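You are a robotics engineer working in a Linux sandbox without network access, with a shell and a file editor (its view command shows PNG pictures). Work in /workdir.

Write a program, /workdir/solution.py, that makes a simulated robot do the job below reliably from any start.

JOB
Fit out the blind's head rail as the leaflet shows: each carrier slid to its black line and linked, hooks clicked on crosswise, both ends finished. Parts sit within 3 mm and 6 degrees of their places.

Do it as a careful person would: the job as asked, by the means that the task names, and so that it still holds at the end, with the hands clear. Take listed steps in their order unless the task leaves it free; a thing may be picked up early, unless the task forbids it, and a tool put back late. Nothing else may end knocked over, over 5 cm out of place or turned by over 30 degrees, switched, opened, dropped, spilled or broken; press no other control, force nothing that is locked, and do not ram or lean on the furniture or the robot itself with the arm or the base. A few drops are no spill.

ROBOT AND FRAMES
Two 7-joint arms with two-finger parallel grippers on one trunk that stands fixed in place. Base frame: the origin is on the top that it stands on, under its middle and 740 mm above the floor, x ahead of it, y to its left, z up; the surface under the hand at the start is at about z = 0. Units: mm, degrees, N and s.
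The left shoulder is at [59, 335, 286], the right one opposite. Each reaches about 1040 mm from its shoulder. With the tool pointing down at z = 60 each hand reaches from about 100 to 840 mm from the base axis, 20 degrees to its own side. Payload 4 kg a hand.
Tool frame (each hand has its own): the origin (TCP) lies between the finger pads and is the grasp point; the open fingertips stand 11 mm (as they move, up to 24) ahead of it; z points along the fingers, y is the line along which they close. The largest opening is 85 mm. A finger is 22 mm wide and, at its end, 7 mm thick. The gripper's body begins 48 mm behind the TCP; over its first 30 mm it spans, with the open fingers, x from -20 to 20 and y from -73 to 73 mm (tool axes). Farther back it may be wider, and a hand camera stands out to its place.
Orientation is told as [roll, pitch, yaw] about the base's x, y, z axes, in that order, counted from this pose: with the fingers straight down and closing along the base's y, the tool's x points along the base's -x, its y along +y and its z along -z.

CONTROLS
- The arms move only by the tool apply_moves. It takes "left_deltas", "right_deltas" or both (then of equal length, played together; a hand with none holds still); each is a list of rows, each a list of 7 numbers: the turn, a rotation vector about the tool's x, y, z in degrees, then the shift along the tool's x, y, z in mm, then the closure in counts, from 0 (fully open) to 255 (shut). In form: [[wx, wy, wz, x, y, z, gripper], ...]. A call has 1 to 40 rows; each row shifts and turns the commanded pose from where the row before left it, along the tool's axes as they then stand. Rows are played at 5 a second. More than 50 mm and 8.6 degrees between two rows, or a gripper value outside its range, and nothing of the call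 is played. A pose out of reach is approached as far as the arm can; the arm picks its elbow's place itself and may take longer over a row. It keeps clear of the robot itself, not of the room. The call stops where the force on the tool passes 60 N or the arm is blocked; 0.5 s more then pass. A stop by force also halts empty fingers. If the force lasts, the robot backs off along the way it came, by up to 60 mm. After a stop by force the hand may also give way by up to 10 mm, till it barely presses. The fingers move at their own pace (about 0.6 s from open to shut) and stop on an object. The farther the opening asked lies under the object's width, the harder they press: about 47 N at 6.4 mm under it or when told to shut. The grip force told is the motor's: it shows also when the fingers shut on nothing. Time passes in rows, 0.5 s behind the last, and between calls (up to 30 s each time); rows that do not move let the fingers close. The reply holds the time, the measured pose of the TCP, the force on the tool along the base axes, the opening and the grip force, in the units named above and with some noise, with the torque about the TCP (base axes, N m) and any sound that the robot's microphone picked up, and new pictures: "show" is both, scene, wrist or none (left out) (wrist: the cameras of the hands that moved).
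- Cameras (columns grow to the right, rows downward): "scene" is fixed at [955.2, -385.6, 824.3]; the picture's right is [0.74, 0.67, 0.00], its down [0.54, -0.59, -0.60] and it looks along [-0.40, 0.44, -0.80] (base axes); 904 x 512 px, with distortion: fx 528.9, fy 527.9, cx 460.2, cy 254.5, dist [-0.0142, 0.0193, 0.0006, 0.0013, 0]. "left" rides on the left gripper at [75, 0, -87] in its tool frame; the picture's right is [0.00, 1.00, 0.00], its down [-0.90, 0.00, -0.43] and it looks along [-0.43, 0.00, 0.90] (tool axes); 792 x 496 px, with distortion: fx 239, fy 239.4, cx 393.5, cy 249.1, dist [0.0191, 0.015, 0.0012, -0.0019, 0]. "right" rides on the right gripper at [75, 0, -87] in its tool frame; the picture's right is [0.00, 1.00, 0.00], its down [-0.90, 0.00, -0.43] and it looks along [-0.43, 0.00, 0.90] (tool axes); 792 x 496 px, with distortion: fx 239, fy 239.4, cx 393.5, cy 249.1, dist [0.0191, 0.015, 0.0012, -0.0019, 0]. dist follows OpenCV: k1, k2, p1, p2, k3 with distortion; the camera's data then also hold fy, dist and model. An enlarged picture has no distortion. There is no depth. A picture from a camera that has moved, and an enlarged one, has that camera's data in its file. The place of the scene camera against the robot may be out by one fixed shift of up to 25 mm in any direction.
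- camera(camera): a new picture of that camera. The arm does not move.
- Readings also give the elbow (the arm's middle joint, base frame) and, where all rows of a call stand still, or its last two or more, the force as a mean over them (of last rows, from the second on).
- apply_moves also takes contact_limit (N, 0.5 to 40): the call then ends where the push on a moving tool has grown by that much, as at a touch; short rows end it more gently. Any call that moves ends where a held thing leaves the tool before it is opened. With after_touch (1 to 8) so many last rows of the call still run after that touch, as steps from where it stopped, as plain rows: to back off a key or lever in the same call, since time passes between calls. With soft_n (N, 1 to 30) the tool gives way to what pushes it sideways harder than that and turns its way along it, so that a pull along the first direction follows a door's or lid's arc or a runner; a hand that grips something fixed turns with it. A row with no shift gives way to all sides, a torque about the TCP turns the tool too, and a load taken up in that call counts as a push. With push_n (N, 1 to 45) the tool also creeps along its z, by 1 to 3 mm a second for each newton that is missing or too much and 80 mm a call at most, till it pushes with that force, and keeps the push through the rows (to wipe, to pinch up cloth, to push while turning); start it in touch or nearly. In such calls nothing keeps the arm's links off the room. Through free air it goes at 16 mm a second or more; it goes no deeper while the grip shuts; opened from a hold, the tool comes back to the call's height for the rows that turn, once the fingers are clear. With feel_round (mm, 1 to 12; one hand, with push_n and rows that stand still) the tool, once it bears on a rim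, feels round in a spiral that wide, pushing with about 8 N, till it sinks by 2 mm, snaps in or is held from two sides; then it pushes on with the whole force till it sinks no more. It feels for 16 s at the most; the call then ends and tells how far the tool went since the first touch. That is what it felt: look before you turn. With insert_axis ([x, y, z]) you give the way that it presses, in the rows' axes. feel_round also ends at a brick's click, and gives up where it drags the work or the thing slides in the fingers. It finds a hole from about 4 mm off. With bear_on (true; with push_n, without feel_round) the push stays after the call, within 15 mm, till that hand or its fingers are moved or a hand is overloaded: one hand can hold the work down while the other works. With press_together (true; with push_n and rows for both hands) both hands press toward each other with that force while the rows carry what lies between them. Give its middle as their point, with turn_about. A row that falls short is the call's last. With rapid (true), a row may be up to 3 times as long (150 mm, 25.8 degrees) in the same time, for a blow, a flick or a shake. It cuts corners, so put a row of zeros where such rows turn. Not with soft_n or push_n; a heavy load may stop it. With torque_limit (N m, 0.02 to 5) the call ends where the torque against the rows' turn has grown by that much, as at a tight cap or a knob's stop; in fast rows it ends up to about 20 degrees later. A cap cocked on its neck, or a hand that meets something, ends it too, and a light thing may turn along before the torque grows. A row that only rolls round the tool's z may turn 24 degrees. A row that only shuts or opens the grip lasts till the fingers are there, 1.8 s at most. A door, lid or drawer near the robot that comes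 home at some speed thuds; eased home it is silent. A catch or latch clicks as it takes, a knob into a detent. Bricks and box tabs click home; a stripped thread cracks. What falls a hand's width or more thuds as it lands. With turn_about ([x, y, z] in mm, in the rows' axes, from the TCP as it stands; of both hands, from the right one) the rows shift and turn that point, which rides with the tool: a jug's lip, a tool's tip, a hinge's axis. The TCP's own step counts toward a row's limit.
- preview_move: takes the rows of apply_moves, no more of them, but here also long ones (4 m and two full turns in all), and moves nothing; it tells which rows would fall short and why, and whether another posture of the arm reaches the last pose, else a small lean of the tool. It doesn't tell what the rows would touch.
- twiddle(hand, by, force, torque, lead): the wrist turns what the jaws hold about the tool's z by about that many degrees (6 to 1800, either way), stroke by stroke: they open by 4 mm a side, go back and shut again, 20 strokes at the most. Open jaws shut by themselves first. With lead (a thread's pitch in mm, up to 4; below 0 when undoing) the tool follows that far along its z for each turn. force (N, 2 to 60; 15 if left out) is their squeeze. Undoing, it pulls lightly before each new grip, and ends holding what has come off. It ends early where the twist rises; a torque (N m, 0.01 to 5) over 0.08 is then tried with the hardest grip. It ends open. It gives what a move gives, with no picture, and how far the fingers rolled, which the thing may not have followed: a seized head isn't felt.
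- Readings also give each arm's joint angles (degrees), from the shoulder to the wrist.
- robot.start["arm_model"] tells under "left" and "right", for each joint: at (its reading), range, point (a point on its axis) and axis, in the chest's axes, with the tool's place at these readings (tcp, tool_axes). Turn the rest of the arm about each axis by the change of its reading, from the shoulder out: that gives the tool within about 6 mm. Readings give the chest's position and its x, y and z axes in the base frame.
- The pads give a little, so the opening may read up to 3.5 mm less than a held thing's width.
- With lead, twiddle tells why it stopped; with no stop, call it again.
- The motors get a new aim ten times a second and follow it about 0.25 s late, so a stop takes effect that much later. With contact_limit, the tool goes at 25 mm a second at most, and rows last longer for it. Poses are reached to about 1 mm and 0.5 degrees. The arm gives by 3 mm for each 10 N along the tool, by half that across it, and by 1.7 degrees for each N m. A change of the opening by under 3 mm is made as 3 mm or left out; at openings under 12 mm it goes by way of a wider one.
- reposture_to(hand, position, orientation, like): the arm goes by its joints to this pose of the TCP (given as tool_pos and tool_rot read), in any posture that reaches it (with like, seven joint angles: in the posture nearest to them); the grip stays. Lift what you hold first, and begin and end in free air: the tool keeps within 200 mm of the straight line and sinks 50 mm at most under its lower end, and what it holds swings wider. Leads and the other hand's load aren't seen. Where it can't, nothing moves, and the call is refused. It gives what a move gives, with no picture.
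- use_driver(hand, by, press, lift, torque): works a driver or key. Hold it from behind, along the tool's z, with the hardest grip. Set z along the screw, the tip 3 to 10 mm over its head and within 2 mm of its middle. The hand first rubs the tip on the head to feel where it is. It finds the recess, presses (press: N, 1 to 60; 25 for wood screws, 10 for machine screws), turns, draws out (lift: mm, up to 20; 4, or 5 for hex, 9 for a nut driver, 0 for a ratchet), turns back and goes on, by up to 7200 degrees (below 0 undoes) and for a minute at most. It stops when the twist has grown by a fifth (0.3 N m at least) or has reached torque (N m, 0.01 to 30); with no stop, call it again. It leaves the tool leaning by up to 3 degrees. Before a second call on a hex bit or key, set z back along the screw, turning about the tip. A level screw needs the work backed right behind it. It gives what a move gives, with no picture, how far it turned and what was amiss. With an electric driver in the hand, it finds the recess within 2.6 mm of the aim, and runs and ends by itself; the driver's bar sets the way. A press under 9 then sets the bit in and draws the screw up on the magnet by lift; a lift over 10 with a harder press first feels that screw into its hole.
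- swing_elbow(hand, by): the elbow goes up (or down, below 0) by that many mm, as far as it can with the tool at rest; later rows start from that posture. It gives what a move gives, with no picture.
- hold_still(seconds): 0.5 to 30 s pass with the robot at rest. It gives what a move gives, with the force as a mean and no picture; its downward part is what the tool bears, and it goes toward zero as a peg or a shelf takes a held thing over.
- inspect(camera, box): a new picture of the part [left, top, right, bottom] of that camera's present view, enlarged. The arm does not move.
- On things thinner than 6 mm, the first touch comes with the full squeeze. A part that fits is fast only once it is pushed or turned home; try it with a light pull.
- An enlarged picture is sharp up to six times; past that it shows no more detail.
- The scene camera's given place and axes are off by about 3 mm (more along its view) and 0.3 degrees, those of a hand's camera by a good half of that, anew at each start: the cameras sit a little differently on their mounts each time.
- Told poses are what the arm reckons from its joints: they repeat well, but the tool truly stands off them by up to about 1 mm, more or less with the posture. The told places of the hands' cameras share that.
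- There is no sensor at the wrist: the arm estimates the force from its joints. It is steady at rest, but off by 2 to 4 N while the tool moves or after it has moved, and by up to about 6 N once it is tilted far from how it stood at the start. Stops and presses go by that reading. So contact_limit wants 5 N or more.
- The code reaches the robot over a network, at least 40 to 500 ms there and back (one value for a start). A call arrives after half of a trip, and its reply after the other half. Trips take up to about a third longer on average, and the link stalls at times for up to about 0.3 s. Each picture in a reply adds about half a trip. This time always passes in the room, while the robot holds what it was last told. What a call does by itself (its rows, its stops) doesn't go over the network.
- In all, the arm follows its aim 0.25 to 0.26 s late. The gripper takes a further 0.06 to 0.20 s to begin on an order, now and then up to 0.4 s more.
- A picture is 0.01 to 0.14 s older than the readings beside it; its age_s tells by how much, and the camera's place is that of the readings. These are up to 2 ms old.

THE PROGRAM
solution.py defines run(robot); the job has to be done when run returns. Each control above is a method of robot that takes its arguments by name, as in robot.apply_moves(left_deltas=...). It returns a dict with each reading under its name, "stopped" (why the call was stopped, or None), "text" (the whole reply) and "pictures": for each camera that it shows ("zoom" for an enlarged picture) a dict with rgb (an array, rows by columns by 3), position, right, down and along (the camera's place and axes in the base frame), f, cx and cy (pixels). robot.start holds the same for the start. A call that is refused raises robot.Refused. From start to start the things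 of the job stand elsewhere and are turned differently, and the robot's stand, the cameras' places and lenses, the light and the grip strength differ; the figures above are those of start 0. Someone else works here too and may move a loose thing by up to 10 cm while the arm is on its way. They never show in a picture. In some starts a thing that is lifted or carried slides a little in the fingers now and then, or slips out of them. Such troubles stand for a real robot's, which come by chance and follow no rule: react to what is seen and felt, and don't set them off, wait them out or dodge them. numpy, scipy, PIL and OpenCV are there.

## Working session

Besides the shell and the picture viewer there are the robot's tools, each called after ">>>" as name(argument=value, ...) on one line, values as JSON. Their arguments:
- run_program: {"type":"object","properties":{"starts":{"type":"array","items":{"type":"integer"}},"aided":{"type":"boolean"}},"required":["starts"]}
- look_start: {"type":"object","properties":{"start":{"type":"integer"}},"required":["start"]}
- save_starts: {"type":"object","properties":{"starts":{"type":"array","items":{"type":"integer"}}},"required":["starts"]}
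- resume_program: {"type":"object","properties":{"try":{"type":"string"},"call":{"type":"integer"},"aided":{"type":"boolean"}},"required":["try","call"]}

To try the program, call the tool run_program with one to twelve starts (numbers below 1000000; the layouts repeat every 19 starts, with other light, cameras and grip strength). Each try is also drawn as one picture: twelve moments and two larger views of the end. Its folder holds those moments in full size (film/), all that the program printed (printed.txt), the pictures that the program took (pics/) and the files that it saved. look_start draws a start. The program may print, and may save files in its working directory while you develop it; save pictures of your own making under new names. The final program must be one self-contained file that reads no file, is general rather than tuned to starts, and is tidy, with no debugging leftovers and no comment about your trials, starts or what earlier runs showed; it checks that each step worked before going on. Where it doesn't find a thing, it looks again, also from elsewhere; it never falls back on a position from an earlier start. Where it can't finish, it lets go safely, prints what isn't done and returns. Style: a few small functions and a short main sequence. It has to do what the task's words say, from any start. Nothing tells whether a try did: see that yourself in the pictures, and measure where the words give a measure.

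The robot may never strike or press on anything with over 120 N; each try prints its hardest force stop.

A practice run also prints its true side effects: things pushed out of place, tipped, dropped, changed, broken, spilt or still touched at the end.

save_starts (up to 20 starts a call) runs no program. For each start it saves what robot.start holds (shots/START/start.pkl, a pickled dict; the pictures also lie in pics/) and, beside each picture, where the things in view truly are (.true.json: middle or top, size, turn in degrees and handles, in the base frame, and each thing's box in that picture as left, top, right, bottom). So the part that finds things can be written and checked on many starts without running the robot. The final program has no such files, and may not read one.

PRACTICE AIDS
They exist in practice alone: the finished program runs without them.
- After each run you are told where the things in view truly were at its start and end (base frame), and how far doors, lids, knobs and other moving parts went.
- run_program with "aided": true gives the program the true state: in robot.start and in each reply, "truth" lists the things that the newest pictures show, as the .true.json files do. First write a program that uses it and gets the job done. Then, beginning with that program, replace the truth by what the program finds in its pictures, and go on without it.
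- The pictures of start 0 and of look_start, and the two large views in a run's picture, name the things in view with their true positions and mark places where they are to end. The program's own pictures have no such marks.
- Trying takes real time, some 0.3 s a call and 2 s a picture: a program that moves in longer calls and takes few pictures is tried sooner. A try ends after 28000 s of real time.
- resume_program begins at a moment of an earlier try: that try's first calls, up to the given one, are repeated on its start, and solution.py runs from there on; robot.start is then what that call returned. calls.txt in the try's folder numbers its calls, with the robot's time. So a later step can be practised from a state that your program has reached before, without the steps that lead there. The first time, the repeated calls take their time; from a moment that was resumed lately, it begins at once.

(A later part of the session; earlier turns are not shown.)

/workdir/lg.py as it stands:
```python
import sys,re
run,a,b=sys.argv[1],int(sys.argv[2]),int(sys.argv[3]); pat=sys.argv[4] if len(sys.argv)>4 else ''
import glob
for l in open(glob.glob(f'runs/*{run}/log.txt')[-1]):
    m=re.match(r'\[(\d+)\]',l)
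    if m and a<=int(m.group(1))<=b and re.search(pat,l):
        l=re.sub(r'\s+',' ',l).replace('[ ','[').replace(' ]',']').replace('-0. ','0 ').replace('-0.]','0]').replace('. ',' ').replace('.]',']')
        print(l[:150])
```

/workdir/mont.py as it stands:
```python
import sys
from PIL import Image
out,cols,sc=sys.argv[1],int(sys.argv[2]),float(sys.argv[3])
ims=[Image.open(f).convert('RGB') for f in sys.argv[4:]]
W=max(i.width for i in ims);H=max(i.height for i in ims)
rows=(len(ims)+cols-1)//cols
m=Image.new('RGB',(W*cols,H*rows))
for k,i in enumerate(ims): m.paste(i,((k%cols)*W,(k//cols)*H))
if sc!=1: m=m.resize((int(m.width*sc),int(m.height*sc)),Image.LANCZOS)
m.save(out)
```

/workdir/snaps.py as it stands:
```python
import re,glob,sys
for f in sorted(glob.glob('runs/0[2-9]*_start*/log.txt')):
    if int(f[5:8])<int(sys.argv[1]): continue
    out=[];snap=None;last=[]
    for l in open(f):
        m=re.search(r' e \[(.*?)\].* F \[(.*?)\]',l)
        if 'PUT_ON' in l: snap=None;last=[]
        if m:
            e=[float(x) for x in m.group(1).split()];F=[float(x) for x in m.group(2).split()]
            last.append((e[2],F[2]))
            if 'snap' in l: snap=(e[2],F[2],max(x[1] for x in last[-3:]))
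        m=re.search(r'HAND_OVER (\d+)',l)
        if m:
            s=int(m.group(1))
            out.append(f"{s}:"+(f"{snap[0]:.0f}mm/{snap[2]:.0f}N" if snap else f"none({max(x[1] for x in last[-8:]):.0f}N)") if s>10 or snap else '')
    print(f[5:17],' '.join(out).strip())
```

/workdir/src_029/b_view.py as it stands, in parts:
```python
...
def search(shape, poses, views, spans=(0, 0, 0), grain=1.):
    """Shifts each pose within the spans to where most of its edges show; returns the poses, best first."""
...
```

>>> run_program(starts=[163,164,165,166,167,170,171,173])

```text
start 163: the program ran to its end; ended at 1809 s after 954 calls; force stops 0; side effects: none; picture: runs/032_start163/film.png
truly, at the start (base frame, mm): blind head rail middle [419.0, -54.0, 22.0], turned -90.0 degrees; slat carrier middle [681.0, 96.0, 29.0], turned -178.0 degrees; slat carrier middle [536.0, 258.0, 33.0], turned 36.0 degrees; slat carrier middle [459.0, 357.0, 25.0], turned -140.0 degrees; slat carrier middle [417.0, 262.0, 25.0], turned -67.0 degrees; slat carrier middle [591.0, 64.0, 30.0], turned -137.0 degrees; red end stop middle [665.0, 248.0, 26.0], turned -77.0 degrees; grey end plug middle [638.0, 156.0, 24.0], turned 180.0 degrees; blue spacer link middle [588.0, -247.0, 15.0], turned -90.0 degrees; blue spacer link middle [615.0, -190.0, 15.0], turned 180.0 degrees; blue spacer link middle [615.0, -130.0, 15.0], turned 180.0 degrees; blue spacer link middle [638.0, -36.0, 15.0], turned -154.0 degrees; black slat hook middle [508.0, -270.0, 16.0], turned 129.0 degrees; black slat hook middle [476.0, -223.0, 8.0], turned -20.0 degrees; black slat hook middle [521.0, -223.0, 16.0], turned -148.0 degrees; black slat hook middle [532.0, -33.0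, 16.0], turned 65.0 degrees
truly, at the end (base frame, mm): blind head rail middle [419.0, -48.0, 22.0], turned -90.0 degrees; slat carrier middle [419.0, -212.0, 28.0], turned -90.0 degrees; slat carrier middle [420.0, -131.0, 28.0], turned -90.0 degrees; slat carrier middle [420.0, -52.0, 28.0], turned -90.0 degrees; slat carrier middle [420.0, 30.0, 28.0], turned -90.0 degrees; slat carrier middle [420.0, 112.0, 28.0], turned -90.0 degrees; red end stop middle [419.0, -244.0, 21.0], turned 90.0 degrees; grey end plug middle [419.0, -264.0, 16.0], turned -90.0 degrees; blue spacer link middle [420.0, 70.0, 46.0], turned -90.0 degrees; blue spacer link middle [420.0, -10.0, 46.0], turned -91.0 degrees; blue spacer link middle [420.0, -91.0, 46.0], turned -90.0 degrees; blue spacer link middle [420.0, -173.0, 46.0], turned 89.0 degrees; black slat hook middle [420.0, -52.0, 60.0], turned 90.0 degrees; black slat hook middle [420.0, -131.0, 60.0], turned 90.0 degrees; black slat hook middle [419.0, -212.0, 60.0], turned 90.0 degrees; black slat hook middle [420.0, 30.0, 60.0], turned 90.0 degrees
Part 4 (carrier): the right hand met something.
Part 17 (wand eye): the left hand lost its part.
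Part 17 (wand eye): the left hand lost its part.
The head rail is fitted out.

start 164: the program ran to its end; ended at 1880 s after 909 calls; force stops 0; side effects: none; picture: runs/032_start164/film.png
truly, at the start (base frame, mm): blind head rail middle [367.0, -9.0, 22.0], turned 88.0 degrees; slat carrier middle [471.0, 69.0, 33.0], turned 35.0 degrees; slat carrier middle [537.0, 120.0, 33.0], turned -1.0 degrees; slat carrier middle [475.0, 211.0, 33.0], turned 23.0 degrees; slat carrier middle [404.0, 275.0, 25.0], turned 128.0 degrees; slat carrier middle [590.0, 30.0, 33.0], turned 114.0 degrees; red end stop middle [532.0, 26.0, 26.0], turned 118.0 degrees; grey end plug middle [544.0, 350.0, 12.0], turned 96.0 degrees; blue spacer link middle [458.0, -210.0, 15.0], turned 145.0 degrees; blue spacer link middle [550.0, -223.0, 15.0], turned -177.0 degrees; blue spacer link middle [565.0, -180.0, 15.0], turned 180.0 degrees; blue spacer link middle [579.0, -128.0, 15.0], turned 153.0 degrees; black slat hook middle [544.0, -312.0, 16.0], turned 2.0 degrees; black slat hook middle [554.0, -366.0, 12.0], turned -92.0 degrees; black slat hook middle [436.0, -349.0, 8.0], turned -79.0 degrees; black slat hook middle [439.0, -62.0, 8.0], turned 65.0 degrees
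truly, at the end (base frame, mm): blind head rail middle [367.0, -15.0, 22.0], turned 88.0 degrees; slat carrier middle [370.0, 69.0, 28.0], turned -92.0 degrees; slat carrier middle [365.0, -94.0, 28.0], turned -92.0 degrees; slat carrier middle [373.0, 150.0, 28.0], turned -93.0 degrees; slat carrier middle [362.0, -174.0, 28.0], turned 88.0 degrees; slat carrier middle [368.0, -13.0, 28.0], turned 88.0 degrees; red end stop middle [374.0, 181.0, 21.0], turned 88.0 degrees; grey end plug middle [374.0, 200.0, 16.0], turned 88.0 degrees; blue spacer link middle [372.0, 109.0, 46.0], turned -92.0 degrees; blue spacer link middle [369.0, 27.0, 46.0], turned -92.0 degrees; blue spacer link middle [364.0, -134.0, 46.0], turned -92.0 degrees; blue spacer link middle [367.0, -53.0, 46.0], turned -92.0 degrees; black slat hook middle [362.0, -174.0, 60.0], turned -92.0 degrees; black slat hook middle [365.0, -94.0, 60.0], turned -92.0 degrees; black slat hook middle [368.0, -13.0, 60.0], turned -92.0 degrees; black slat hook middle [370.0, 69.0, 60.0], turned 88.0 degrees
Part 4 (carrier): the carrier did not come between the fingers.
Part 16 (hook): the right hand met something.
Part 16 (hook): the right hand lost its part.
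Part 16 (hook): the right hand lost its part.
The head rail is fitted out.

start 165: the program ran to its end; ended at 1505 s after 833 calls; force stops 0; side effects: none; picture: runs/032_start165/film.png
truly, at the start (base frame, mm): blind head rail middle [420.0, 30.0, 22.0], turned 90.0 degrees; slat carrier middle [568.0, 109.0, 33.0], turned -94.0 degrees; slat carrier middle [453.0, 324.0, 25.0], turned 170.0 degrees; slat carrier middle [567.0, 177.0, 33.0], turned 70.0 degrees; slat carrier middle [570.0, 316.0, 33.0], turned -11.0 degrees; slat carrier middle [678.0, 119.0, 30.0], turned -32.0 degrees; red end stop middle [625.0, 173.0, 26.0], turned 12.0 degrees; grey end plug middle [664.0, 375.0, 22.0], turned 174.0 degrees; blue spacer link middle [521.0, -195.0, 15.0], turned -175.0 degrees; blue spacer link middle [615.0, -190.0, 15.0], turned -180.0 degrees; blue spacer link middle [604.0, -119.0, 15.0], turned -164.0 degrees; blue spacer link middle [615.0, -70.0, 15.0], turned -180.0 degrees; black slat hook middle [538.0, -296.0, 16.0], turned 160.0 degrees; black slat hook middle [395.0, -291.0, 8.0], turned -53.0 degrees; black slat hook middle [426.0, -216.0, 8.0], turned 138.0 degrees; black slat hook middle [457.0, -86.0, 8.0], turned 146.0 degrees
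truly, at the end (base frame, mm): blind head rail middle [420.0, 22.0, 22.0], turned 89.0 degrees; slat carrier middle [419.0, -56.0, 28.0], turned -91.0 degrees; slat carrier middle [421.0, 106.0, 28.0], turned 90.0 degrees; slat carrier middle [420.0, 25.0, 28.0], turned -91.0 degrees; slat carrier middle [419.0, -138.0, 28.0], turned -91.0 degrees; slat carrier middle [421.0, 186.0, 28.0], turned -90.0 degrees; red end stop middle [421.0, 217.0, 21.0], turned -91.0 degrees; grey end plug middle [421.0, 237.0, 16.0], turned 89.0 degrees; blue spacer link middle [421.0, 145.0, 46.0], turned -91.0 degrees; blue spacer link middle [419.0, -97.0, 46.0], turned -91.0 degrees; blue spacer link middle [421.0, 65.0, 46.0], turned -91.0 degrees; blue spacer link middle [420.0, -16.0, 46.0], turned -91.0 degrees; black slat hook middle [419.0, -138.0, 60.0], turned -91.0 degrees; black slat hook middle [420.0, 25.0, 60.0], turned 90.0 degrees; black slat hook middle [421.0, 186.0, 60.0], turned -90.0 degrees; black slat hook middle [421.0, 106.0, 60.0], turned 89.0 degrees
Part 1 (carrier): the carrier did not come between the fingers.
The head rail is fitted out.

start 166: the program ran to its end; ended at 1934 s after 857 calls; force stops 0; side effects: none; picture: runs/032_start166/film.png
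truly, at the start (base frame, mm): blind head rail middle [423.0, 14.0, 22.0], turned 90.0 degrees; slat carrier middle [555.0, 114.0, 33.0], turned 0.0 degrees; slat carrier middle [511.0, 336.0, 33.0], turned 158.0 degrees; slat carrier middle [558.0, 177.0, 33.0], turned -151.0 degrees; slat carrier middle [577.0, 329.0, 33.0], turned -127.0 degrees; slat carrier middle [683.0, 133.0, 29.0], turned 166.0 degrees; red end stop middle [619.0, 47.0, 7.0], turned 97.0 degrees; grey end plug middle [677.0, 69.0, 19.0], turned 56.0 degrees; blue spacer link middle [606.0, -224.0, 15.0], turned -145.0 degrees; blue spacer link middle [472.0, -292.0, 11.0], turned -128.0 degrees; blue spacer link middle [607.0, -99.0, 15.0], turned 173.0 degrees; blue spacer link middle [603.0, -37.0, 15.0], turned -42.0 degrees; black slat hook middle [481.0, -180.0, 9.0], turned -133.0 degrees; black slat hook middle [603.0, -316.0, 13.0], turned -76.0 degrees; black slat hook middle [594.0, -150.0, 16.0], turned -26.0 degrees; black slat hook middle [478.0, -90.0, 12.0], turned 165.0 degrees
truly, at the end (base frame, mm): blind head rail middle [423.0, 10.0, 22.0], turned 90.0 degrees; slat carrier middle [423.0, -150.0, 28.0], turned -90.0 degrees; slat carrier middle [423.0, 93.0, 28.0], turned 90.0 degrees; slat carrier middle [423.0, -69.0, 28.0], turned 90.0 degrees; slat carrier middle [423.0, 11.0, 28.0], turned 90.0 degrees; slat carrier middle [423.0, 174.0, 28.0], turned 90.0 degrees; red end stop middle [424.0, 206.0, 21.0], turned -90.0 degrees; grey end plug middle [424.0, 225.0, 16.0], turned 90.0 degrees; blue spacer link middle [424.0, 53.0, 46.0], turned -91.0 degrees; blue spacer link middle [424.0, 133.0, 46.0], turned -91.0 degrees; blue spacer link middle [423.0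, -29.0, 46.0], turned -90.0 degrees; blue spacer link middle [423.0, -110.0, 46.0], turned -90.0 degrees; black slat hook middle [423.0, 174.0, 60.0], turned 90.0 degrees; black slat hook middle [423.0, 11.0, 60.0], turned -90.0 degrees; black slat hook middle [423.0, -150.0, 60.0], turned 90.0 degrees; black slat hook middle [423.0, 93.0, 60.0], turned -90.0 degrees
Part 16 (hook): the hook did not come between the fingers.
Part 17 (wand eye): the wand eye did not come between the fingers.
The head rail is fitted out.

start 167: the program ran to its end; ended at 1678 s after 849 calls; force stops 0; side effects: none; picture: runs/032_start167/film.png
truly, at the start (base frame, mm): blind head rail middle [364.0, -68.0, 22.0], turned 88.0 degrees; slat carrier middle [450.0, 27.0, 33.0], turned 92.0 degrees; slat carrier middle [394.0, 210.0, 25.0], turned -18.0 degrees; slat carrier middle [565.0, 249.0, 33.0], turned 148.0 degrees; slat carrier middle [489.0, 259.0, 33.0], turned 158.0 degrees; slat carrier middle [603.0, 31.0, 33.0], turned -7.0 degrees; red end stop middle [579.0, -43.0, 7.0], turned 31.0 degrees; grey end plug middle [627.0, 160.0, 21.0], turned -51.0 degrees; blue spacer link middle [487.0, -253.0, 15.0], turned 83.0 degrees; blue spacer link middle [356.0, -325.0, 7.0], turned -20.0 degrees; blue spacer link middle [565.0, -230.0, 15.0], turned 180.0 degrees; blue spacer link middle [612.0, -185.0, 15.0], turned 24.0 degrees; black slat hook middle [403.0, -270.0, 8.0], turned -166.0 degrees; black slat hook middle [455.0, -392.0, 15.0], turned 75.0 degrees; black slat hook middle [347.0, -403.0, 8.0], turned -169.0 degrees; black slat hook middle [447.0, -55.0, 8.0], turned 120.0 degrees
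truly, at the end (base frame, mm): blind head rail middle [364.0, -83.0, 22.0], turned 89.0 degrees; slat carrier middle [364.0, -81.0, 28.0], turned -91.0 degrees; slat carrier middle [359.0, -242.0, 28.0], turned -91.0 degrees; slat carrier middle [366.0, 1.0, 28.0], turned 89.0 degrees; slat carrier middle [368.0, 80.0, 28.0], turned 89.0 degrees; slat carrier middle [362.0, -160.0, 28.0], turned -91.0 degrees; red end stop middle [368.0, 113.0, 21.0], turned -91.0 degrees; grey end plug middle [368.0, 132.0, 16.0], turned 89.0 degrees; blue spacer link middle [365.0, -40.0, 46.0], turned 88.0 degrees; blue spacer link middle [367.0, 41.0, 46.0], turned -92.0 degrees; blue spacer link middle [360.0, -201.0, 46.0], turned 89.0 degrees; blue spacer link middle [363.0, -121.0, 46.0], turned 89.0 degrees; black slat hook middle [362.0, -160.0, 60.0], turned 89.0 degrees; black slat hook middle [359.0, -242.0, 60.0], turned -92.0 degrees; black slat hook middle [368.0, 80.0, 60.0], turned -91.0 degrees; black slat hook middle [366.0, 1.0, 60.0], turned -92.0 degrees
The head rail is fitted out.

start 170: the program ran to its end; ended at 1771 s after 872 calls; force stops 0; side effects: none; picture: runs/032_start170/film.png
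truly, at the start (base frame, mm): blind head rail middle [362.0, -25.0, 22.0], turned 92.0 degrees; slat carrier middle [616.0, 19.0, 25.0], turned 62.0 degrees; slat carrier middle [478.0, 168.0, 33.0], turned -104.0 degrees; slat carrier middle [402.0, 310.0, 25.0], turned 99.0 degrees; slat carrier middle [499.0, 268.0, 33.0], turned 82.0 degrees; slat carrier middle [613.0, 107.0, 28.0], turned 3.0 degrees; red end stop middle [579.0, 272.0, 26.0], turned -78.0 degrees; grey end plug middle [571.0, 232.0, 24.0], turned -73.0 degrees; blue spacer link middle [550.0, -344.0, 15.0], turned 158.0 degrees; blue spacer link middle [484.0, -333.0, 15.0], turned -114.0 degrees; blue spacer link middle [543.0, -275.0, 15.0], turned 178.0 degrees; blue spacer link middle [536.0, -99.0, 15.0], turned -92.0 degrees; black slat hook middle [379.0, -324.0, 9.0], turned -81.0 degrees; black slat hook middle [404.0, -192.0, 8.0], turned 160.0 degrees; black slat hook middle [417.0, -323.0, 9.0], turned -166.0 degrees; black slat hook middle [410.0, -124.0, 9.0], turned -78.0 degrees
truly, at the end (base frame, mm): blind head rail middle [360.0, -29.0, 22.0], turned 91.0 degrees; slat carrier middle [362.0, -108.0, 28.0], turned -89.0 degrees; slat carrier middle [364.0, -190.0, 28.0], turned 91.0 degrees; slat carrier middle [361.0, -26.0, 28.0], turned -89.0 degrees; slat carrier middle [358.0, 54.0, 28.0], turned -89.0 degrees; slat carrier middle [356.0, 135.0, 28.0], turned -89.0 degrees; red end stop middle [356.0, 167.0, 21.0], turned -89.0 degrees; grey end plug middle [355.0, 186.0, 16.0], turned 91.0 degrees; blue spacer link middle [363.0, -149.0, 46.0], turned -88.0 degrees; blue spacer link middle [357.0, 96.0, 46.0], turned -90.0 degrees; blue spacer link middle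 [362.0, -67.0, 46.0], turned -90.0 degrees; blue spacer link middle [360.0, 14.0, 46.0], turned -88.0 degrees; black slat hook middle [362.0, -108.0, 60.0], turned -89.0 degrees; black slat hook middle [361.0, -26.0, 60.0], turned 92.0 degrees; black slat hook middle [358.0, 54.0, 60.0], turned -89.0 degrees; black slat hook middle [356.0, 135.0, 60.0], turned 91.0 degrees
Part 14 (hook): the hook did not come between the fingers.
The head rail is fitted out.

start 171: the program ran to its end; ended at 1863 s after 918 calls; force stops 0; side effects: none; picture: runs/032_start171/film.png
truly, at the start (base frame, mm): blind head rail middle [423.0, 82.0, 22.0], turned -89.0 degrees; slat carrier middle [507.0, 131.0, 33.0], turned -160.0 degrees; slat carrier middle [594.0, 252.0, 33.0], turned -179.0 degrees; slat carrier middle [570.0, 180.0, 33.0], turned 73.0 degrees; slat carrier middle [454.0, 343.0, 25.0], turned -139.0 degrees; slat carrier middle [622.0, 120.0, 33.0], turned 90.0 degrees; red end stop middle [691.0, 203.0, 7.0], turned 84.0 degrees; grey end plug middle [678.0, 108.0, 21.0], turned 99.0 degrees; blue spacer link middle [538.0, -244.0, 15.0], turned 100.0 degrees; blue spacer link middle [595.0, -218.0, 15.0], turned 148.0 degrees; blue spacer link middle [615.0, -130.0, 15.0], turned 180.0 degrees; blue spacer link middle [648.0, -6.0, 13.0], turned -81.0 degrees; black slat hook middle [578.0, -331.0, 17.0], turned -95.0 degrees; black slat hook middle [475.0, -240.0, 8.0], turned 72.0 degrees; black slat hook middle [573.0, -75.0, 16.0], turned 106.0 degrees; black slat hook middle [557.0, 5.0, 9.0], turned -173.0 degrees
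truly, at the end (base frame, mm): blind head rail middle [423.0, 91.0, 22.0], turned -89.0 degrees; slat carrier middle [421.0, 250.0, 28.0], turned -89.0 degrees; slat carrier middle [422.0, 169.0, 28.0], turned -89.0 degrees; slat carrier middle [425.0, 7.0, 28.0], turned 91.0 degrees; slat carrier middle [426.0, -73.0, 28.0], turned -89.0 degrees; slat carrier middle [423.0, 88.0, 28.0], turned -89.0 degrees; red end stop middle [426.0, -105.0, 21.0], turned -89.0 degrees; grey end plug middle [427.0, -124.0, 16.0], turned -89.0 degrees; blue spacer link middle [426.0, -34.0, 46.0], turned 91.0 degrees; blue spacer link middle [424.0, 48.0, 46.0], turned -90.0 degrees; blue spacer link middle [422.0, 210.0, 46.0], turned -90.0 degrees; blue spacer link middle [423.0, 129.0, 46.0], turned -89.0 degrees; black slat hook middle [421.0, 250.0, 60.0], turned -89.0 degrees; black slat hook middle [426.0, -73.0, 60.0], turned 91.0 degrees; black slat hook middle [422.0, 169.0, 60.0], turned 91.0 degrees; black slat hook middle [425.0, 7.0, 60.0], turned 91.0 degrees
Part 13 (hook): the left hand met something.
Part 13 (hook): the hook did not come between the fingers.
Part 13 (hook): the hook did not come between the fingers.
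Part 15 (hook): the hook did not come between the fingers.
Part 7 (end plug): the lines on the rail do not show.
The head rail is fitted out.

start 173: the program ran to its end; ended at 1601 s after 742 calls; force stops 0; side effects: none; picture: runs/032_start173/film.png
truly, at the start (base frame, mm): blind head rail middle [437.0, 0.0, 22.0], turned 88.0 degrees; slat carrier middle [660.0, 105.0, 33.0], turned -135.0 degrees; slat carrier middle [572.0, 186.0, 33.0], turned 178.0 degrees; slat carrier middle [469.0, 309.0, 28.0], turned 24.0 degrees; slat carrier middle [612.0, 335.0, 33.0], turned -157.0 degrees; slat carrier middle [598.0, 93.0, 33.0], turned 79.0 degrees; red end stop middle [632.0, 229.0, 26.0], turned -155.0 degrees; grey end plug middle [678.0, 360.0, 16.0], turned 177.0 degrees; blue spacer link middle [579.0, -295.0, 15.0], turned 92.0 degrees; blue spacer link middle [615.0, -190.0, 15.0], turned 180.0 degrees; blue spacer link middle [516.0, -284.0, 15.0], turned -119.0 degrees; blue spacer link middle [647.0, -136.0, 15.0], turned -76.0 degrees; black slat hook middle [441.0, -303.0, 8.0], turned -144.0 degrees; black slat hook middle [528.0, -216.0, 25.0], turned 90.0 degrees; black slat hook middle [591.0, -144.0, 16.0], turned -82.0 degrees; black slat hook middle [524.0, -112.0, 16.0], turned -5.0 degrees
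truly, at the end (base frame, mm): blind head rail middle [437.0, -4.0, 22.0], turned 89.0 degrees; slat carrier middle [437.0, -1.0, 28.0], turned 89.0 degrees; slat carrier middle [433.0, -163.0, 28.0], turned 88.0 degrees; slat carrier middle [441.0, 160.0, 28.0], turned -91.0 degrees; slat carrier middle [435.0, -83.0, 28.0], turned 89.0 degrees; slat carrier middle [439.0, 79.0, 28.0], turned 89.0 degrees; red end stop middle [442.0, 192.0, 21.0], turned 88.0 degrees; grey end plug middle [442.0, 211.0, 16.0], turned 89.0 degrees; blue spacer link middle [438.0, 38.0, 46.0], turned 88.0 degrees; blue spacer link middle [434.0, -124.0, 46.0], turned -91.0 degrees; blue spacer link middle [436.0, -43.0, 46.0], turned -92.0 degrees; blue spacer link middle [439.0, 119.0, 46.0], turned -92.0 degrees; black slat hook middle [435.0, -83.0, 60.0], turned 89.0 degrees; black slat hook middle [433.0, -163.0, 60.0], turned 89.0 degrees; black slat hook middle [439.0, 79.0, 60.0], turned -91.0 degrees; black slat hook middle [437.0, -1.0, 60.0], turned 89.0 degrees
Part 5 (carrier): the carrier did not come between the fingers.
The head rail is fitted out.
```

```bash
cd /workdir; python3 snaps.py 32; for s in 163 164 165 166 167 170 171 173; do echo "== $s"; python3 lg.py 032_start$s 0 9999 'TROUBLE'; done; python3 - <<'E'
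import sys,re,glob
for f in sorted(glob.glob('/workdir/runs/032*/log.txt')):
    out=[];n=0
    for l in open(f):
        if re.search('PUT_(IN|ON)',l): n=0
        if re.search(r'fingers 0 [1-9]',l): n+=1
        m=re.search(r'HAND_OVER (\d+)',l)
        if m: out.append(n)
    print(f[-20:-8],out)
E
```

```text
032_start163 11:13mm/21N 12:19mm/34N 13:16mm/32N 14:16mm/34N 15:14mm/17N 16:12mm/19N
032_start164 11:18mm/28N 12:12mm/21N 13:12mm/25N 14:19mm/31N 15:22mm/34N 16:21mm/28N
032_start165 11:16mm/35N 12:10mm/21N 13:20mm/34N 14:14mm/25N 15:16mm/23N 16:12mm/19N
032_start166 11:9mm/20N 12:13mm/26N 13:14mm/24N 14:16mm/27N 15:19mm/25N 16:18mm/22N
032_start167 11:24mm/29N 12:22mm/33N 13:10mm/22N 14:13mm/26N 15:16mm/28N 16:5mm/18N
032_start170 11:25mm/34N 12:12mm/28N 13:10mm/21N 14:13mm/22N 15:22mm/33N 16:13mm/16N
032_start171 11:23mm/29N 12:17mm/25N 13:20mm/31N 14:16mm/30N 15:14mm/27N 16:13mm/31N
032_start173 11:12mm/25N 12:14mm/29N 13:16mm/30N 14:13mm/20N 15:10mm/18N 16:21mm/26N
== 163
[230] TROUBLE put_in the right hand met something 
[812] TROUBLE put_on the left hand lost its part 
[845] TROUBLE put_on the left hand lost its part 
== 164
[168] TROUBLE put_in the carrier did not come between the fingers 
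[650] TROUBLE put_on the right hand met something 
[711] TROUBLE put_on the right hand lost its part 
[758] TROUBLE put_on the right hand lost its part 
== 165
[40] TROUBLE put_in the carrier did not come between the fingers 
== 166
[659] TROUBLE put_on the hook did not come between the fingers 
[749] TROUBLE put_on the wand eye did not come between the fingers 
== 167
== 170
[566] TROUBLE put_on the hook did not come between the fingers 
== 171
[485] TROUBLE put_on the left hand met something 
[517] TROUBLE put_on the hook did not come between the fingers 
[550] TROUBLE put_on the hook did not come between the fingers 
[664] TROUBLE put_on the hook did not come between the fingers 
[841] TROUBLE true_up the lines on the rail do not show 
== 173
[203] TROUBLE put_in the carrier did not come between the fingers 
032_start163 [2, 3, 3, 2, 4, 3, 3, 1, 1, 1, 1, 2, 2, 3, 3, 3, 2]
032_start164 [2, 2, 2, 2, 2, 2, 3, 1, 1, 1, 1, 3, 3, 2, 3, 2, 2]
032_start165 [2, 2, 2, 3, 3, 2, 2, 1, 1, 1, 1, 3, 3, 3, 3, 3, 3]
032_start166 [2, 2, 2, 2, 3, 3, 2, 1, 1, 1, 2, 3, 3, 3, 3, 3, 2]
032_start167 [3, 2, 2, 2, 2, 4, 3, 2, 1, 1, 2, 2, 4, 3, 3, 3, 3]
032_start170 [2, 2, 3, 3, 3, 3, 3, 1, 1, 1, 1, 1, 3, 3, 2, 3, 3]
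032_start171 [2, 2, 2, 2, 2, 4, 3, 1, 1, 1, 1, 1, 2, 2, 3, 3, 2]
032_start173 [2, 2, 2, 2, 2, 2, 2, 1, 1, 1, 1, 1, 3, 3, 2, 3, 2]
```

```bash
cd /workdir && python3 lg.py 032_start163 220 230 'plan|seen|e \[|fingers|STAND|TROUBLE' | cut -c1-140; echo;  python3 lg.py 032_start164 640 650 'plan|seen|e \[|fingers|TROUBLE' | cut -c1-140; echo; python3 lg.py 032_start171 474 552 'plan|seen|STOP|fingers 0|TROUBLE|stock' | cut -c1-140; python3 lg.py 032_start171 654 664 'plan|seen|STOP|fingers 0|TROUBLE|stock' | cut -c1-140; python3 lg.py 032_start171 836 868 'lines|fit|TROUBLE' | cut -c1-140
```

```text
[220] r [569.5 -419.4 112.5] e [-0.4 -0.2 0.5] 0.3 F [-0.5 -0.5 0] w 27.7 p [538 53 80] 
[221] r [569.9 -419.2 80.4] e [0 0 0.5] 0.3 F [0.2 -0.1 1.6] w 27.7 p [531 49 80] 
[222] r [570.1 -418.6 50.4] e [0.2 0.6 0.5] 0.2 F [0 0.2 1.3] w 27.7 p [527 45 81] 
[223] fingers 0 18.8 [0.1 -0.1 1.2] 
[224] r [419.6 -302.9 144.5] e [-0.2 0 0.5] 0.1 F [0.7 -0.5 -0.3] w 18.8 p [402 44 -86] 
[225] r [419.3 -302.5 75] e [-0.5 0.4 0.1] 0.2 F [0.2 -0.2 0.6] w 18.8 p [378 31 -86] 
[226] STAND_UP 
[227] r [419.4 -302.6 53.4] e [0.3 0.1 3.5] 0.3 F [-1.6 0.5 1.4] w 18.8 p [372 27 -85] STOP the force on the tool changed by as much as 
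[228] r [419.8 -302.7 53.4] e [0.7 0 3.5] 0.3 F [-2.7 0.8 8.8] w 18.8 p [372 27 -85] 
[229] fingers 28.0 27.7 [-1.1 0.8 1.2] 
[230] r [419.8 -302.6 53.4] e [0.7 0.1 3.5] 0.3 F [-1.1 0.8 1.1] w 27.7 p [372 27 -85] 
[230] TROUBLE put_in the right hand met something 

[640] r [370 71.1 82.8] e [-0.1 0.9 0.7] 0.2 F [-2 -0.9 1.4] w 6.3 p [524 48 54] 
[641] fingers 15.3 14.7 [-1.8 -0.7 0.6] 
[642] r [370.1 71 112.8] e [0 0.6 0.5] 0.2 F [-0.8 -1.9 -1.1] w 14.7 p [530 52 54] 
[642] plan hook [433.5 -139.8 9.6] right cost 37.9 w 27 tilt 25 -> [522.2 -146.5 21.7] 11 crowd 28.9 4.9s 
[643] r [380.2 -107.4 114.5] e [0.2 -0.2 -0.1] 0.2 F [-0.9 -1.6 -0.6] w 14.7 p [418 41 5] 
[645] r [435.3 -202.5 115.2] e [0.3 -0.1 0.6] 0.1 F [-1.2 1.2 -1.3] w 14.7 p [424 41 -11] 
[646] seen hook 0.65 [433.7 -139.8 9.5] was [433.5 -139.8 9.6] tilt 105 low 0.0 
[646] plan hook [433.7 -139.8 9.5] right cost 38.5 w 27 tilt 25 -> [522.2 -146.5 21.7] 11 crowd 29.5 4.5s 
[647] fingers 36.0 36.0 [-1.2 1.2 -1.2] 
[648] r [449.8 -163.7 112.4] e [0.4 0.4 0.4] 0.2 F [-2.7 -1.6 -0.2] w 36.0 p [502 63 99] 
[649] r [449.7 -164.5 61.8] e [0.3 -0.4 -0.1] 0.2 F [-2.2 -0.7 1.7] w 36.0 p [494 56 96] 
[650] r [443.5 -156.6 38] e [2.9 -1.4 3.3] 0.8 F [-0.4 -4.6 8.1] w 36.4 p [484 52 95] 
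[650] TROUBLE put_on the right hand met something 

[480] seen hook 0.68 [591.5 -218.4 15.5] was [590 -220 16.3] tilt 109 low 7.2 
[480] plan hook [591.5 -218.4 15.5] left cost 5.2 w 12 tilt 64 -> [610 -140 8] 45 crowd 0.2 0.5s 
[484] l [594.3 -190 38.1] e [2.6 6.4 8.8] 1.3 F [1.3 -0.4 2.3] w 22.1 p [603 54 136] STOP the force on the tool changed by as much as 
[485] TROUBLE put_on the left hand met something 
[506] stock [418.6 300.5] [('ey', 619, 368, 11), ('ho', 590, -217, 12), ('ho', 586, -75, 14), ('ho', 557, 9, 9), ('ho', 476, -237, 9)] 
[506] plan hook [557.8 9.4 9.8] right cost 6.0 w 13.5 tilt 59 -> [570 -420 0] 45 crowd 0.1 0.5s 
[510] seen hook 0.71 [556.7 5.5 9.4] was [557.8 9.4 9.8] tilt 105 low 0.0 
[510] plan hook [556.7 5.5 9.4] right cost 8.0 w 13.5 tilt 33 -> [570 -420 0] 75 crowd 0.0 2.4s 
[515] fingers 0 0.0 [-1.3 -1.9 2.9] 
[517] TROUBLE put_on the hook did not come between the fingers 
[539] stock [417.6 300.7] [('ey', 623, 369, 14), ('ho', 589, -219, 12), ('ho', 474, -237, 9), ('ho', 568, 7, 10), ('ho', 585, -77, 14)] 
[539] plan hook [568.3 7.1 10] right cost 8.7 w 13.5 tilt 30 -> [570 -420 0] 75 crowd 0.8 1.9s 
[543] seen hook 0.66 [567.4 4.6 10.6] was [568.3 7.1 10] tilt 103 low 0.6 
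[543] plan hook [567.4 4.6 10.6] right cost 9.9 w 13.5 tilt 35 -> [570 -420 0] 75 crowd 1.1 1.9s 
[548] fingers 0 0.0 [0 0.6 2.5] 
[550] TROUBLE put_on the hook did not come between the fingers 
[657] seen hook 0.66 [475.3 -239.9 8.3] was [475.6 -239.7 8.3] tilt 109 low 0.0 
[657] plan hook [475.3 -239.9 8.3] right cost 9.0 w 27 tilt 19 -> [590 -124.4 21.7] 19 crowd 0.0 1.7s 
[662] fingers 0 0.0 [2.6 1.3 22] 
[664] TROUBLE put_on the hook did not come between the fingers 
[839] lines 0.58 -0.7 
[839] lines 0.27 -50.4 
[839] fit rail 0.86 [-0.6 -0.4 0 0 0 0.1] 
[839] fit plug 0.55 [2.1 0 0 0 0 0] in rail [431.7 0 0] 
[841] lines 0.16 -0.2 
[841] lines 0.27 -52.5 
[841] TROUBLE true_up the lines on the rail do not show 
[866] lines 0.52 2.1 
[866] lines 0.46 -26.1 
[866] fit rail 0.66 [2.1 3.3 0 0 0 -0.7] 
[866] fit plug 0.44 [0.8 0 0 0 0 0] in rail [430.3 0 0] 
```

```bash
cd /workdir && python3 lg.py 032_start163 205 220 'plan|seen' | cut -c1-140; python3 lg.py 032_start171 510 516 'e \[|fingers' | cut -c1-140;python3 lg.py 032_start171 657 700 'e \[.*\] .* F.*(STOP)|fingers 0|stock|seen|plan' | cut -c1-140; python3 lg.py 032_start171 658 662 | cut -c1-140;  python3 mont.py /tmp/m.png 1 0.75 runs/032_start171/v*_480_look.jpg runs/032_start171/v*_510_look.jpg runs/032_start171/v*_657_look.jpg runs/032_start164/v*_646_look.jpg
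```

```text
[214] plan carrier [570 -420 24.5] right cost 2.0 w 19 tilt 0 -> FINAL 0 crowd 0.0 0.1s 
[218] seen carrier 0.69 [569.9 -419.2 24.5] was [570 -420 24.5] tilt 0 low 0.0 
[218] plan carrier [569.9 -419.2 24.5] right cost 2.0 w 19 tilt 0 -> FINAL 0 crowd 0.0 0.1s 
[511] fingers 22.5 22.8 [-0.5 -0.7 0.9] 
[512] r [544.1 30.5 112.5] e [-0.4 0.1 0.5] 0.4 F [0.3 -1.6 0.5] w 22.8 p [661 82 -80] 
[513] r [544.9 30.5 55.7] e [0.4 0.1 0.2] 0.3 F [0.6 -1.3 0] w 22.8 p [656 77 -77] 
[514] r [552.7 15.3 30.6] e [0.8 -0.7 0.4] 0.3 F [0.4 0.5 0.4] w 22.8 p [649 74 -76] 
[515] fingers 0 0.0 [-1.3 -1.9 2.9] 
[516] fingers 22.5 22.1 [-1.5 -2.3 1.7] 
[657] seen hook 0.66 [475.3 -239.9 8.3] was [475.6 -239.7 8.3] tilt 109 low 0.0 
[657] plan hook [475.3 -239.9 8.3] right cost 9.0 w 27 tilt 19 -> [590 -124.4 21.7] 19 crowd 0.0 1.7s 
[662] fingers 0 0.0 [2.6 1.3 22] 
[686] stock [417.8 300.5] [('ey', 623, 369, 16), ('ho', 475, -237, 10), ('ho', 573, 4, 11)] 
[686] plan hook [475.4 -237.6 10.3] right cost 8.2 w 13.5 tilt 28 -> [590 -160 8] 75 crowd 1.2 2.2s 
[690] seen hook 0.68 [475.3 -239.6 10] was [475.4 -237.6 10.3] tilt 103 low 0.0 
[690] plan hook [573.2 4.8 11.8] left cost 9.5 w 13.5 tilt 23 -> [590 -160 8] 75 crowd 1.2 2.0s 
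[695] seen hook 0.74 [571 3.6 10.1] was [573.2 4.8 11.8] tilt 103 low 0.0 
[695] plan hook [571 3.6 10.1] left cost 10.0 w 12 tilt 21 -> [542.2 -73.5 21.7] 4 crowd 0.0 1.5s 
[700] fingers 0 12.0 [1.2 -0.1 2.8] 
[658] fingers 36.0 36.1 [1.6 0.1 0] 
[659] r [474.7 -242.4 112.2] e [0.2 0.2 0.2] 0.1 F [0.2 -1.5 -0.7] w 36.1 p [500 61 -40] 
[660] r [474.9 -242.4 63.9] e [0.4 0.2 -0.4] 0.1 F [1 -2 -1.1] w 36.1 p [491 54 -37] 
[661] r [471.8 -252.1 35.9] e [0.3 -0.2 -0.1] 0.1 F [-0.5 -1.6 1.2] w 36.1 p [481 50 -36] 
[662] fingers 0 0.0 [2.6 1.3 22] 
```

View /tmp/m.png

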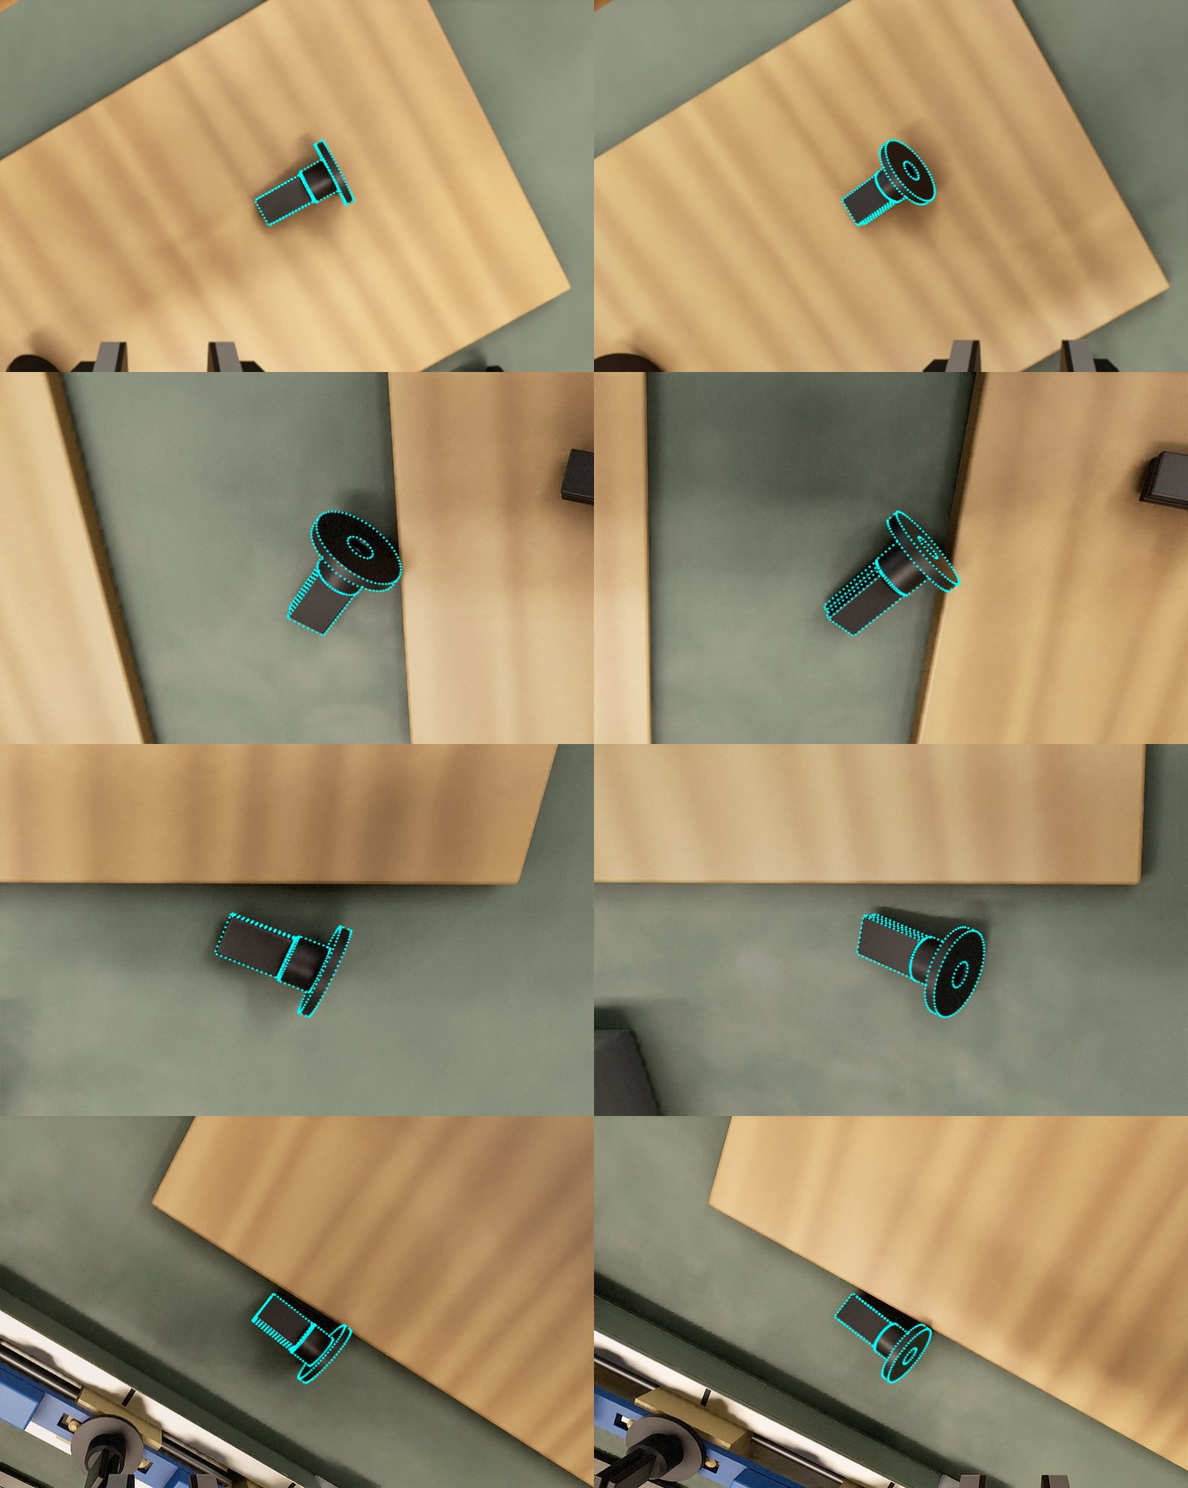

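```bash
cd /workdir && cat > gs.py <<'E'
import re,glob,collections,sys
S=collections.defaultdict(lambda:collections.Counter())
for f in sorted(glob.glob('runs/0*_start*/log.txt')):
    if int(f[5:8])<int(sys.argv[1]): continue
    cur=None;state=None
    for l in open(f):
        m=re.search(r'plan (.*?) \[.* w ([\d.]+) tilt (\d+) .*crowd ([\d.]+)',l)
        if m:
            if state=='held': S[cur]['ok']+=1
            cur=(m.group(1),float(m.group(2)));state='planned';info=(f[5:17],l.split()[0],m.group(3),m.group(4))
        m=re.search(r'fingers 0 ([\d.]+)',l)
        if m and state=='planned': state='held'
        if 'HAND_OVER' in l and state=='held': S[cur]['ok']+=1; state=None
        m=re.search(r'TROUBLE \w+ (.*)',l)
        if m and state:
            t=m.group(1); k='lost' if 'lost' in t else 'miss' if 'between' in t else 'met' if 'met' in t else 'other'
            S[cur][k]+=1; state=None
            if cur[0]=='hook' and k!='other': print(cur,k,info)
for k in sorted(S): print(k,dict(S[k]))
E
python3 gs.py 24
```

```text
('hook', 12.0) met ('025_start114', '[591]', '65', '1.2')
('hook', 13.5) met ('025_start114', '[642]', '60', '0.7')
('hook', 6.2) miss ('025_start114', '[824]', '1', '0.0')
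('hook', 27.0) met ('025_start119', '[718]', '44', '0.0')
('hook', 27.0) met ('025_start119', '[776]', '16', '0.0')
('hook', 27.0) lost ('025_start126', '[498]', '5', '0.0')
('hook', 6.2) miss ('027_start134', '[450]', '0', '0.0')
('hook', 6.2) lost ('029_start157', '[660]', '1', '0.0')
('hook', 12.0) lost ('029_start158', '[588]', '64', '0.1')
('hook', 27.0) lost ('031_start150', '[751]', '6', '20.5')
('hook', 27.0) met ('032_start164', '[646]', '25', '29.5')
('hook', 6.2) lost ('032_start164', '[704]', '0', '0.0')
('hook', 6.2) lost ('032_start164', '[751]', '0', '0.0')
('hook', 13.5) miss ('032_start166', '[652]', '29', '16.3')
('hook', 13.5) miss ('032_start170', '[559]', '34', '0.0')
('hook', 12.0) met ('032_start171', '[480]', '64', '0.2')
('hook', 13.5) miss ('032_start171', '[510]', '33', '0.0')
('hook', 13.5) miss ('032_start171', '[543]', '35', '1.1')
('hook', 27.0) miss ('032_start171', '[657]', '19', '0.0')
('carrier', 19.0) {'ok': 166, 'lost': 4, 'other': 4, 'met': 2, 'miss': 7}
('carrier', 36.0) {'ok': 9}
('end plug', 23.7) {'met': 1, 'lost': 1, 'ok': 2}
('end plug', 41.4) {'ok': 55, 'lost': 3}
('end stop', 14.0) {'ok': 1}
('end stop', 19.0) {'ok': 44, 'lost': 1}
('end stop', 33.0) {'ok': 1}
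('hook', 6.2) {'ok': 112, 'miss': 2, 'other': 12, 'lost': 3}
('hook', 12.0) {'ok': 80, 'met': 2, 'other': 4, 'lost': 1}
('hook', 13.5) {'met': 1, 'ok': 36, 'other': 1, 'miss': 4}
('hook', 27.0) {'ok': 80, 'met': 3, 'lost': 2, 'miss': 1}
('link', 13.0) {'ok': 107, 'other': 1, 'miss': 2}
('link', 23.8) {'other': 3, 'ok': 8}
('wand eye', 4.0) {'other': 5, 'ok': 32, 'lost': 3, 'miss': 1}
('wand eye', 16.0) {'ok': 33, 'other': 6, 'lost': 2}
```

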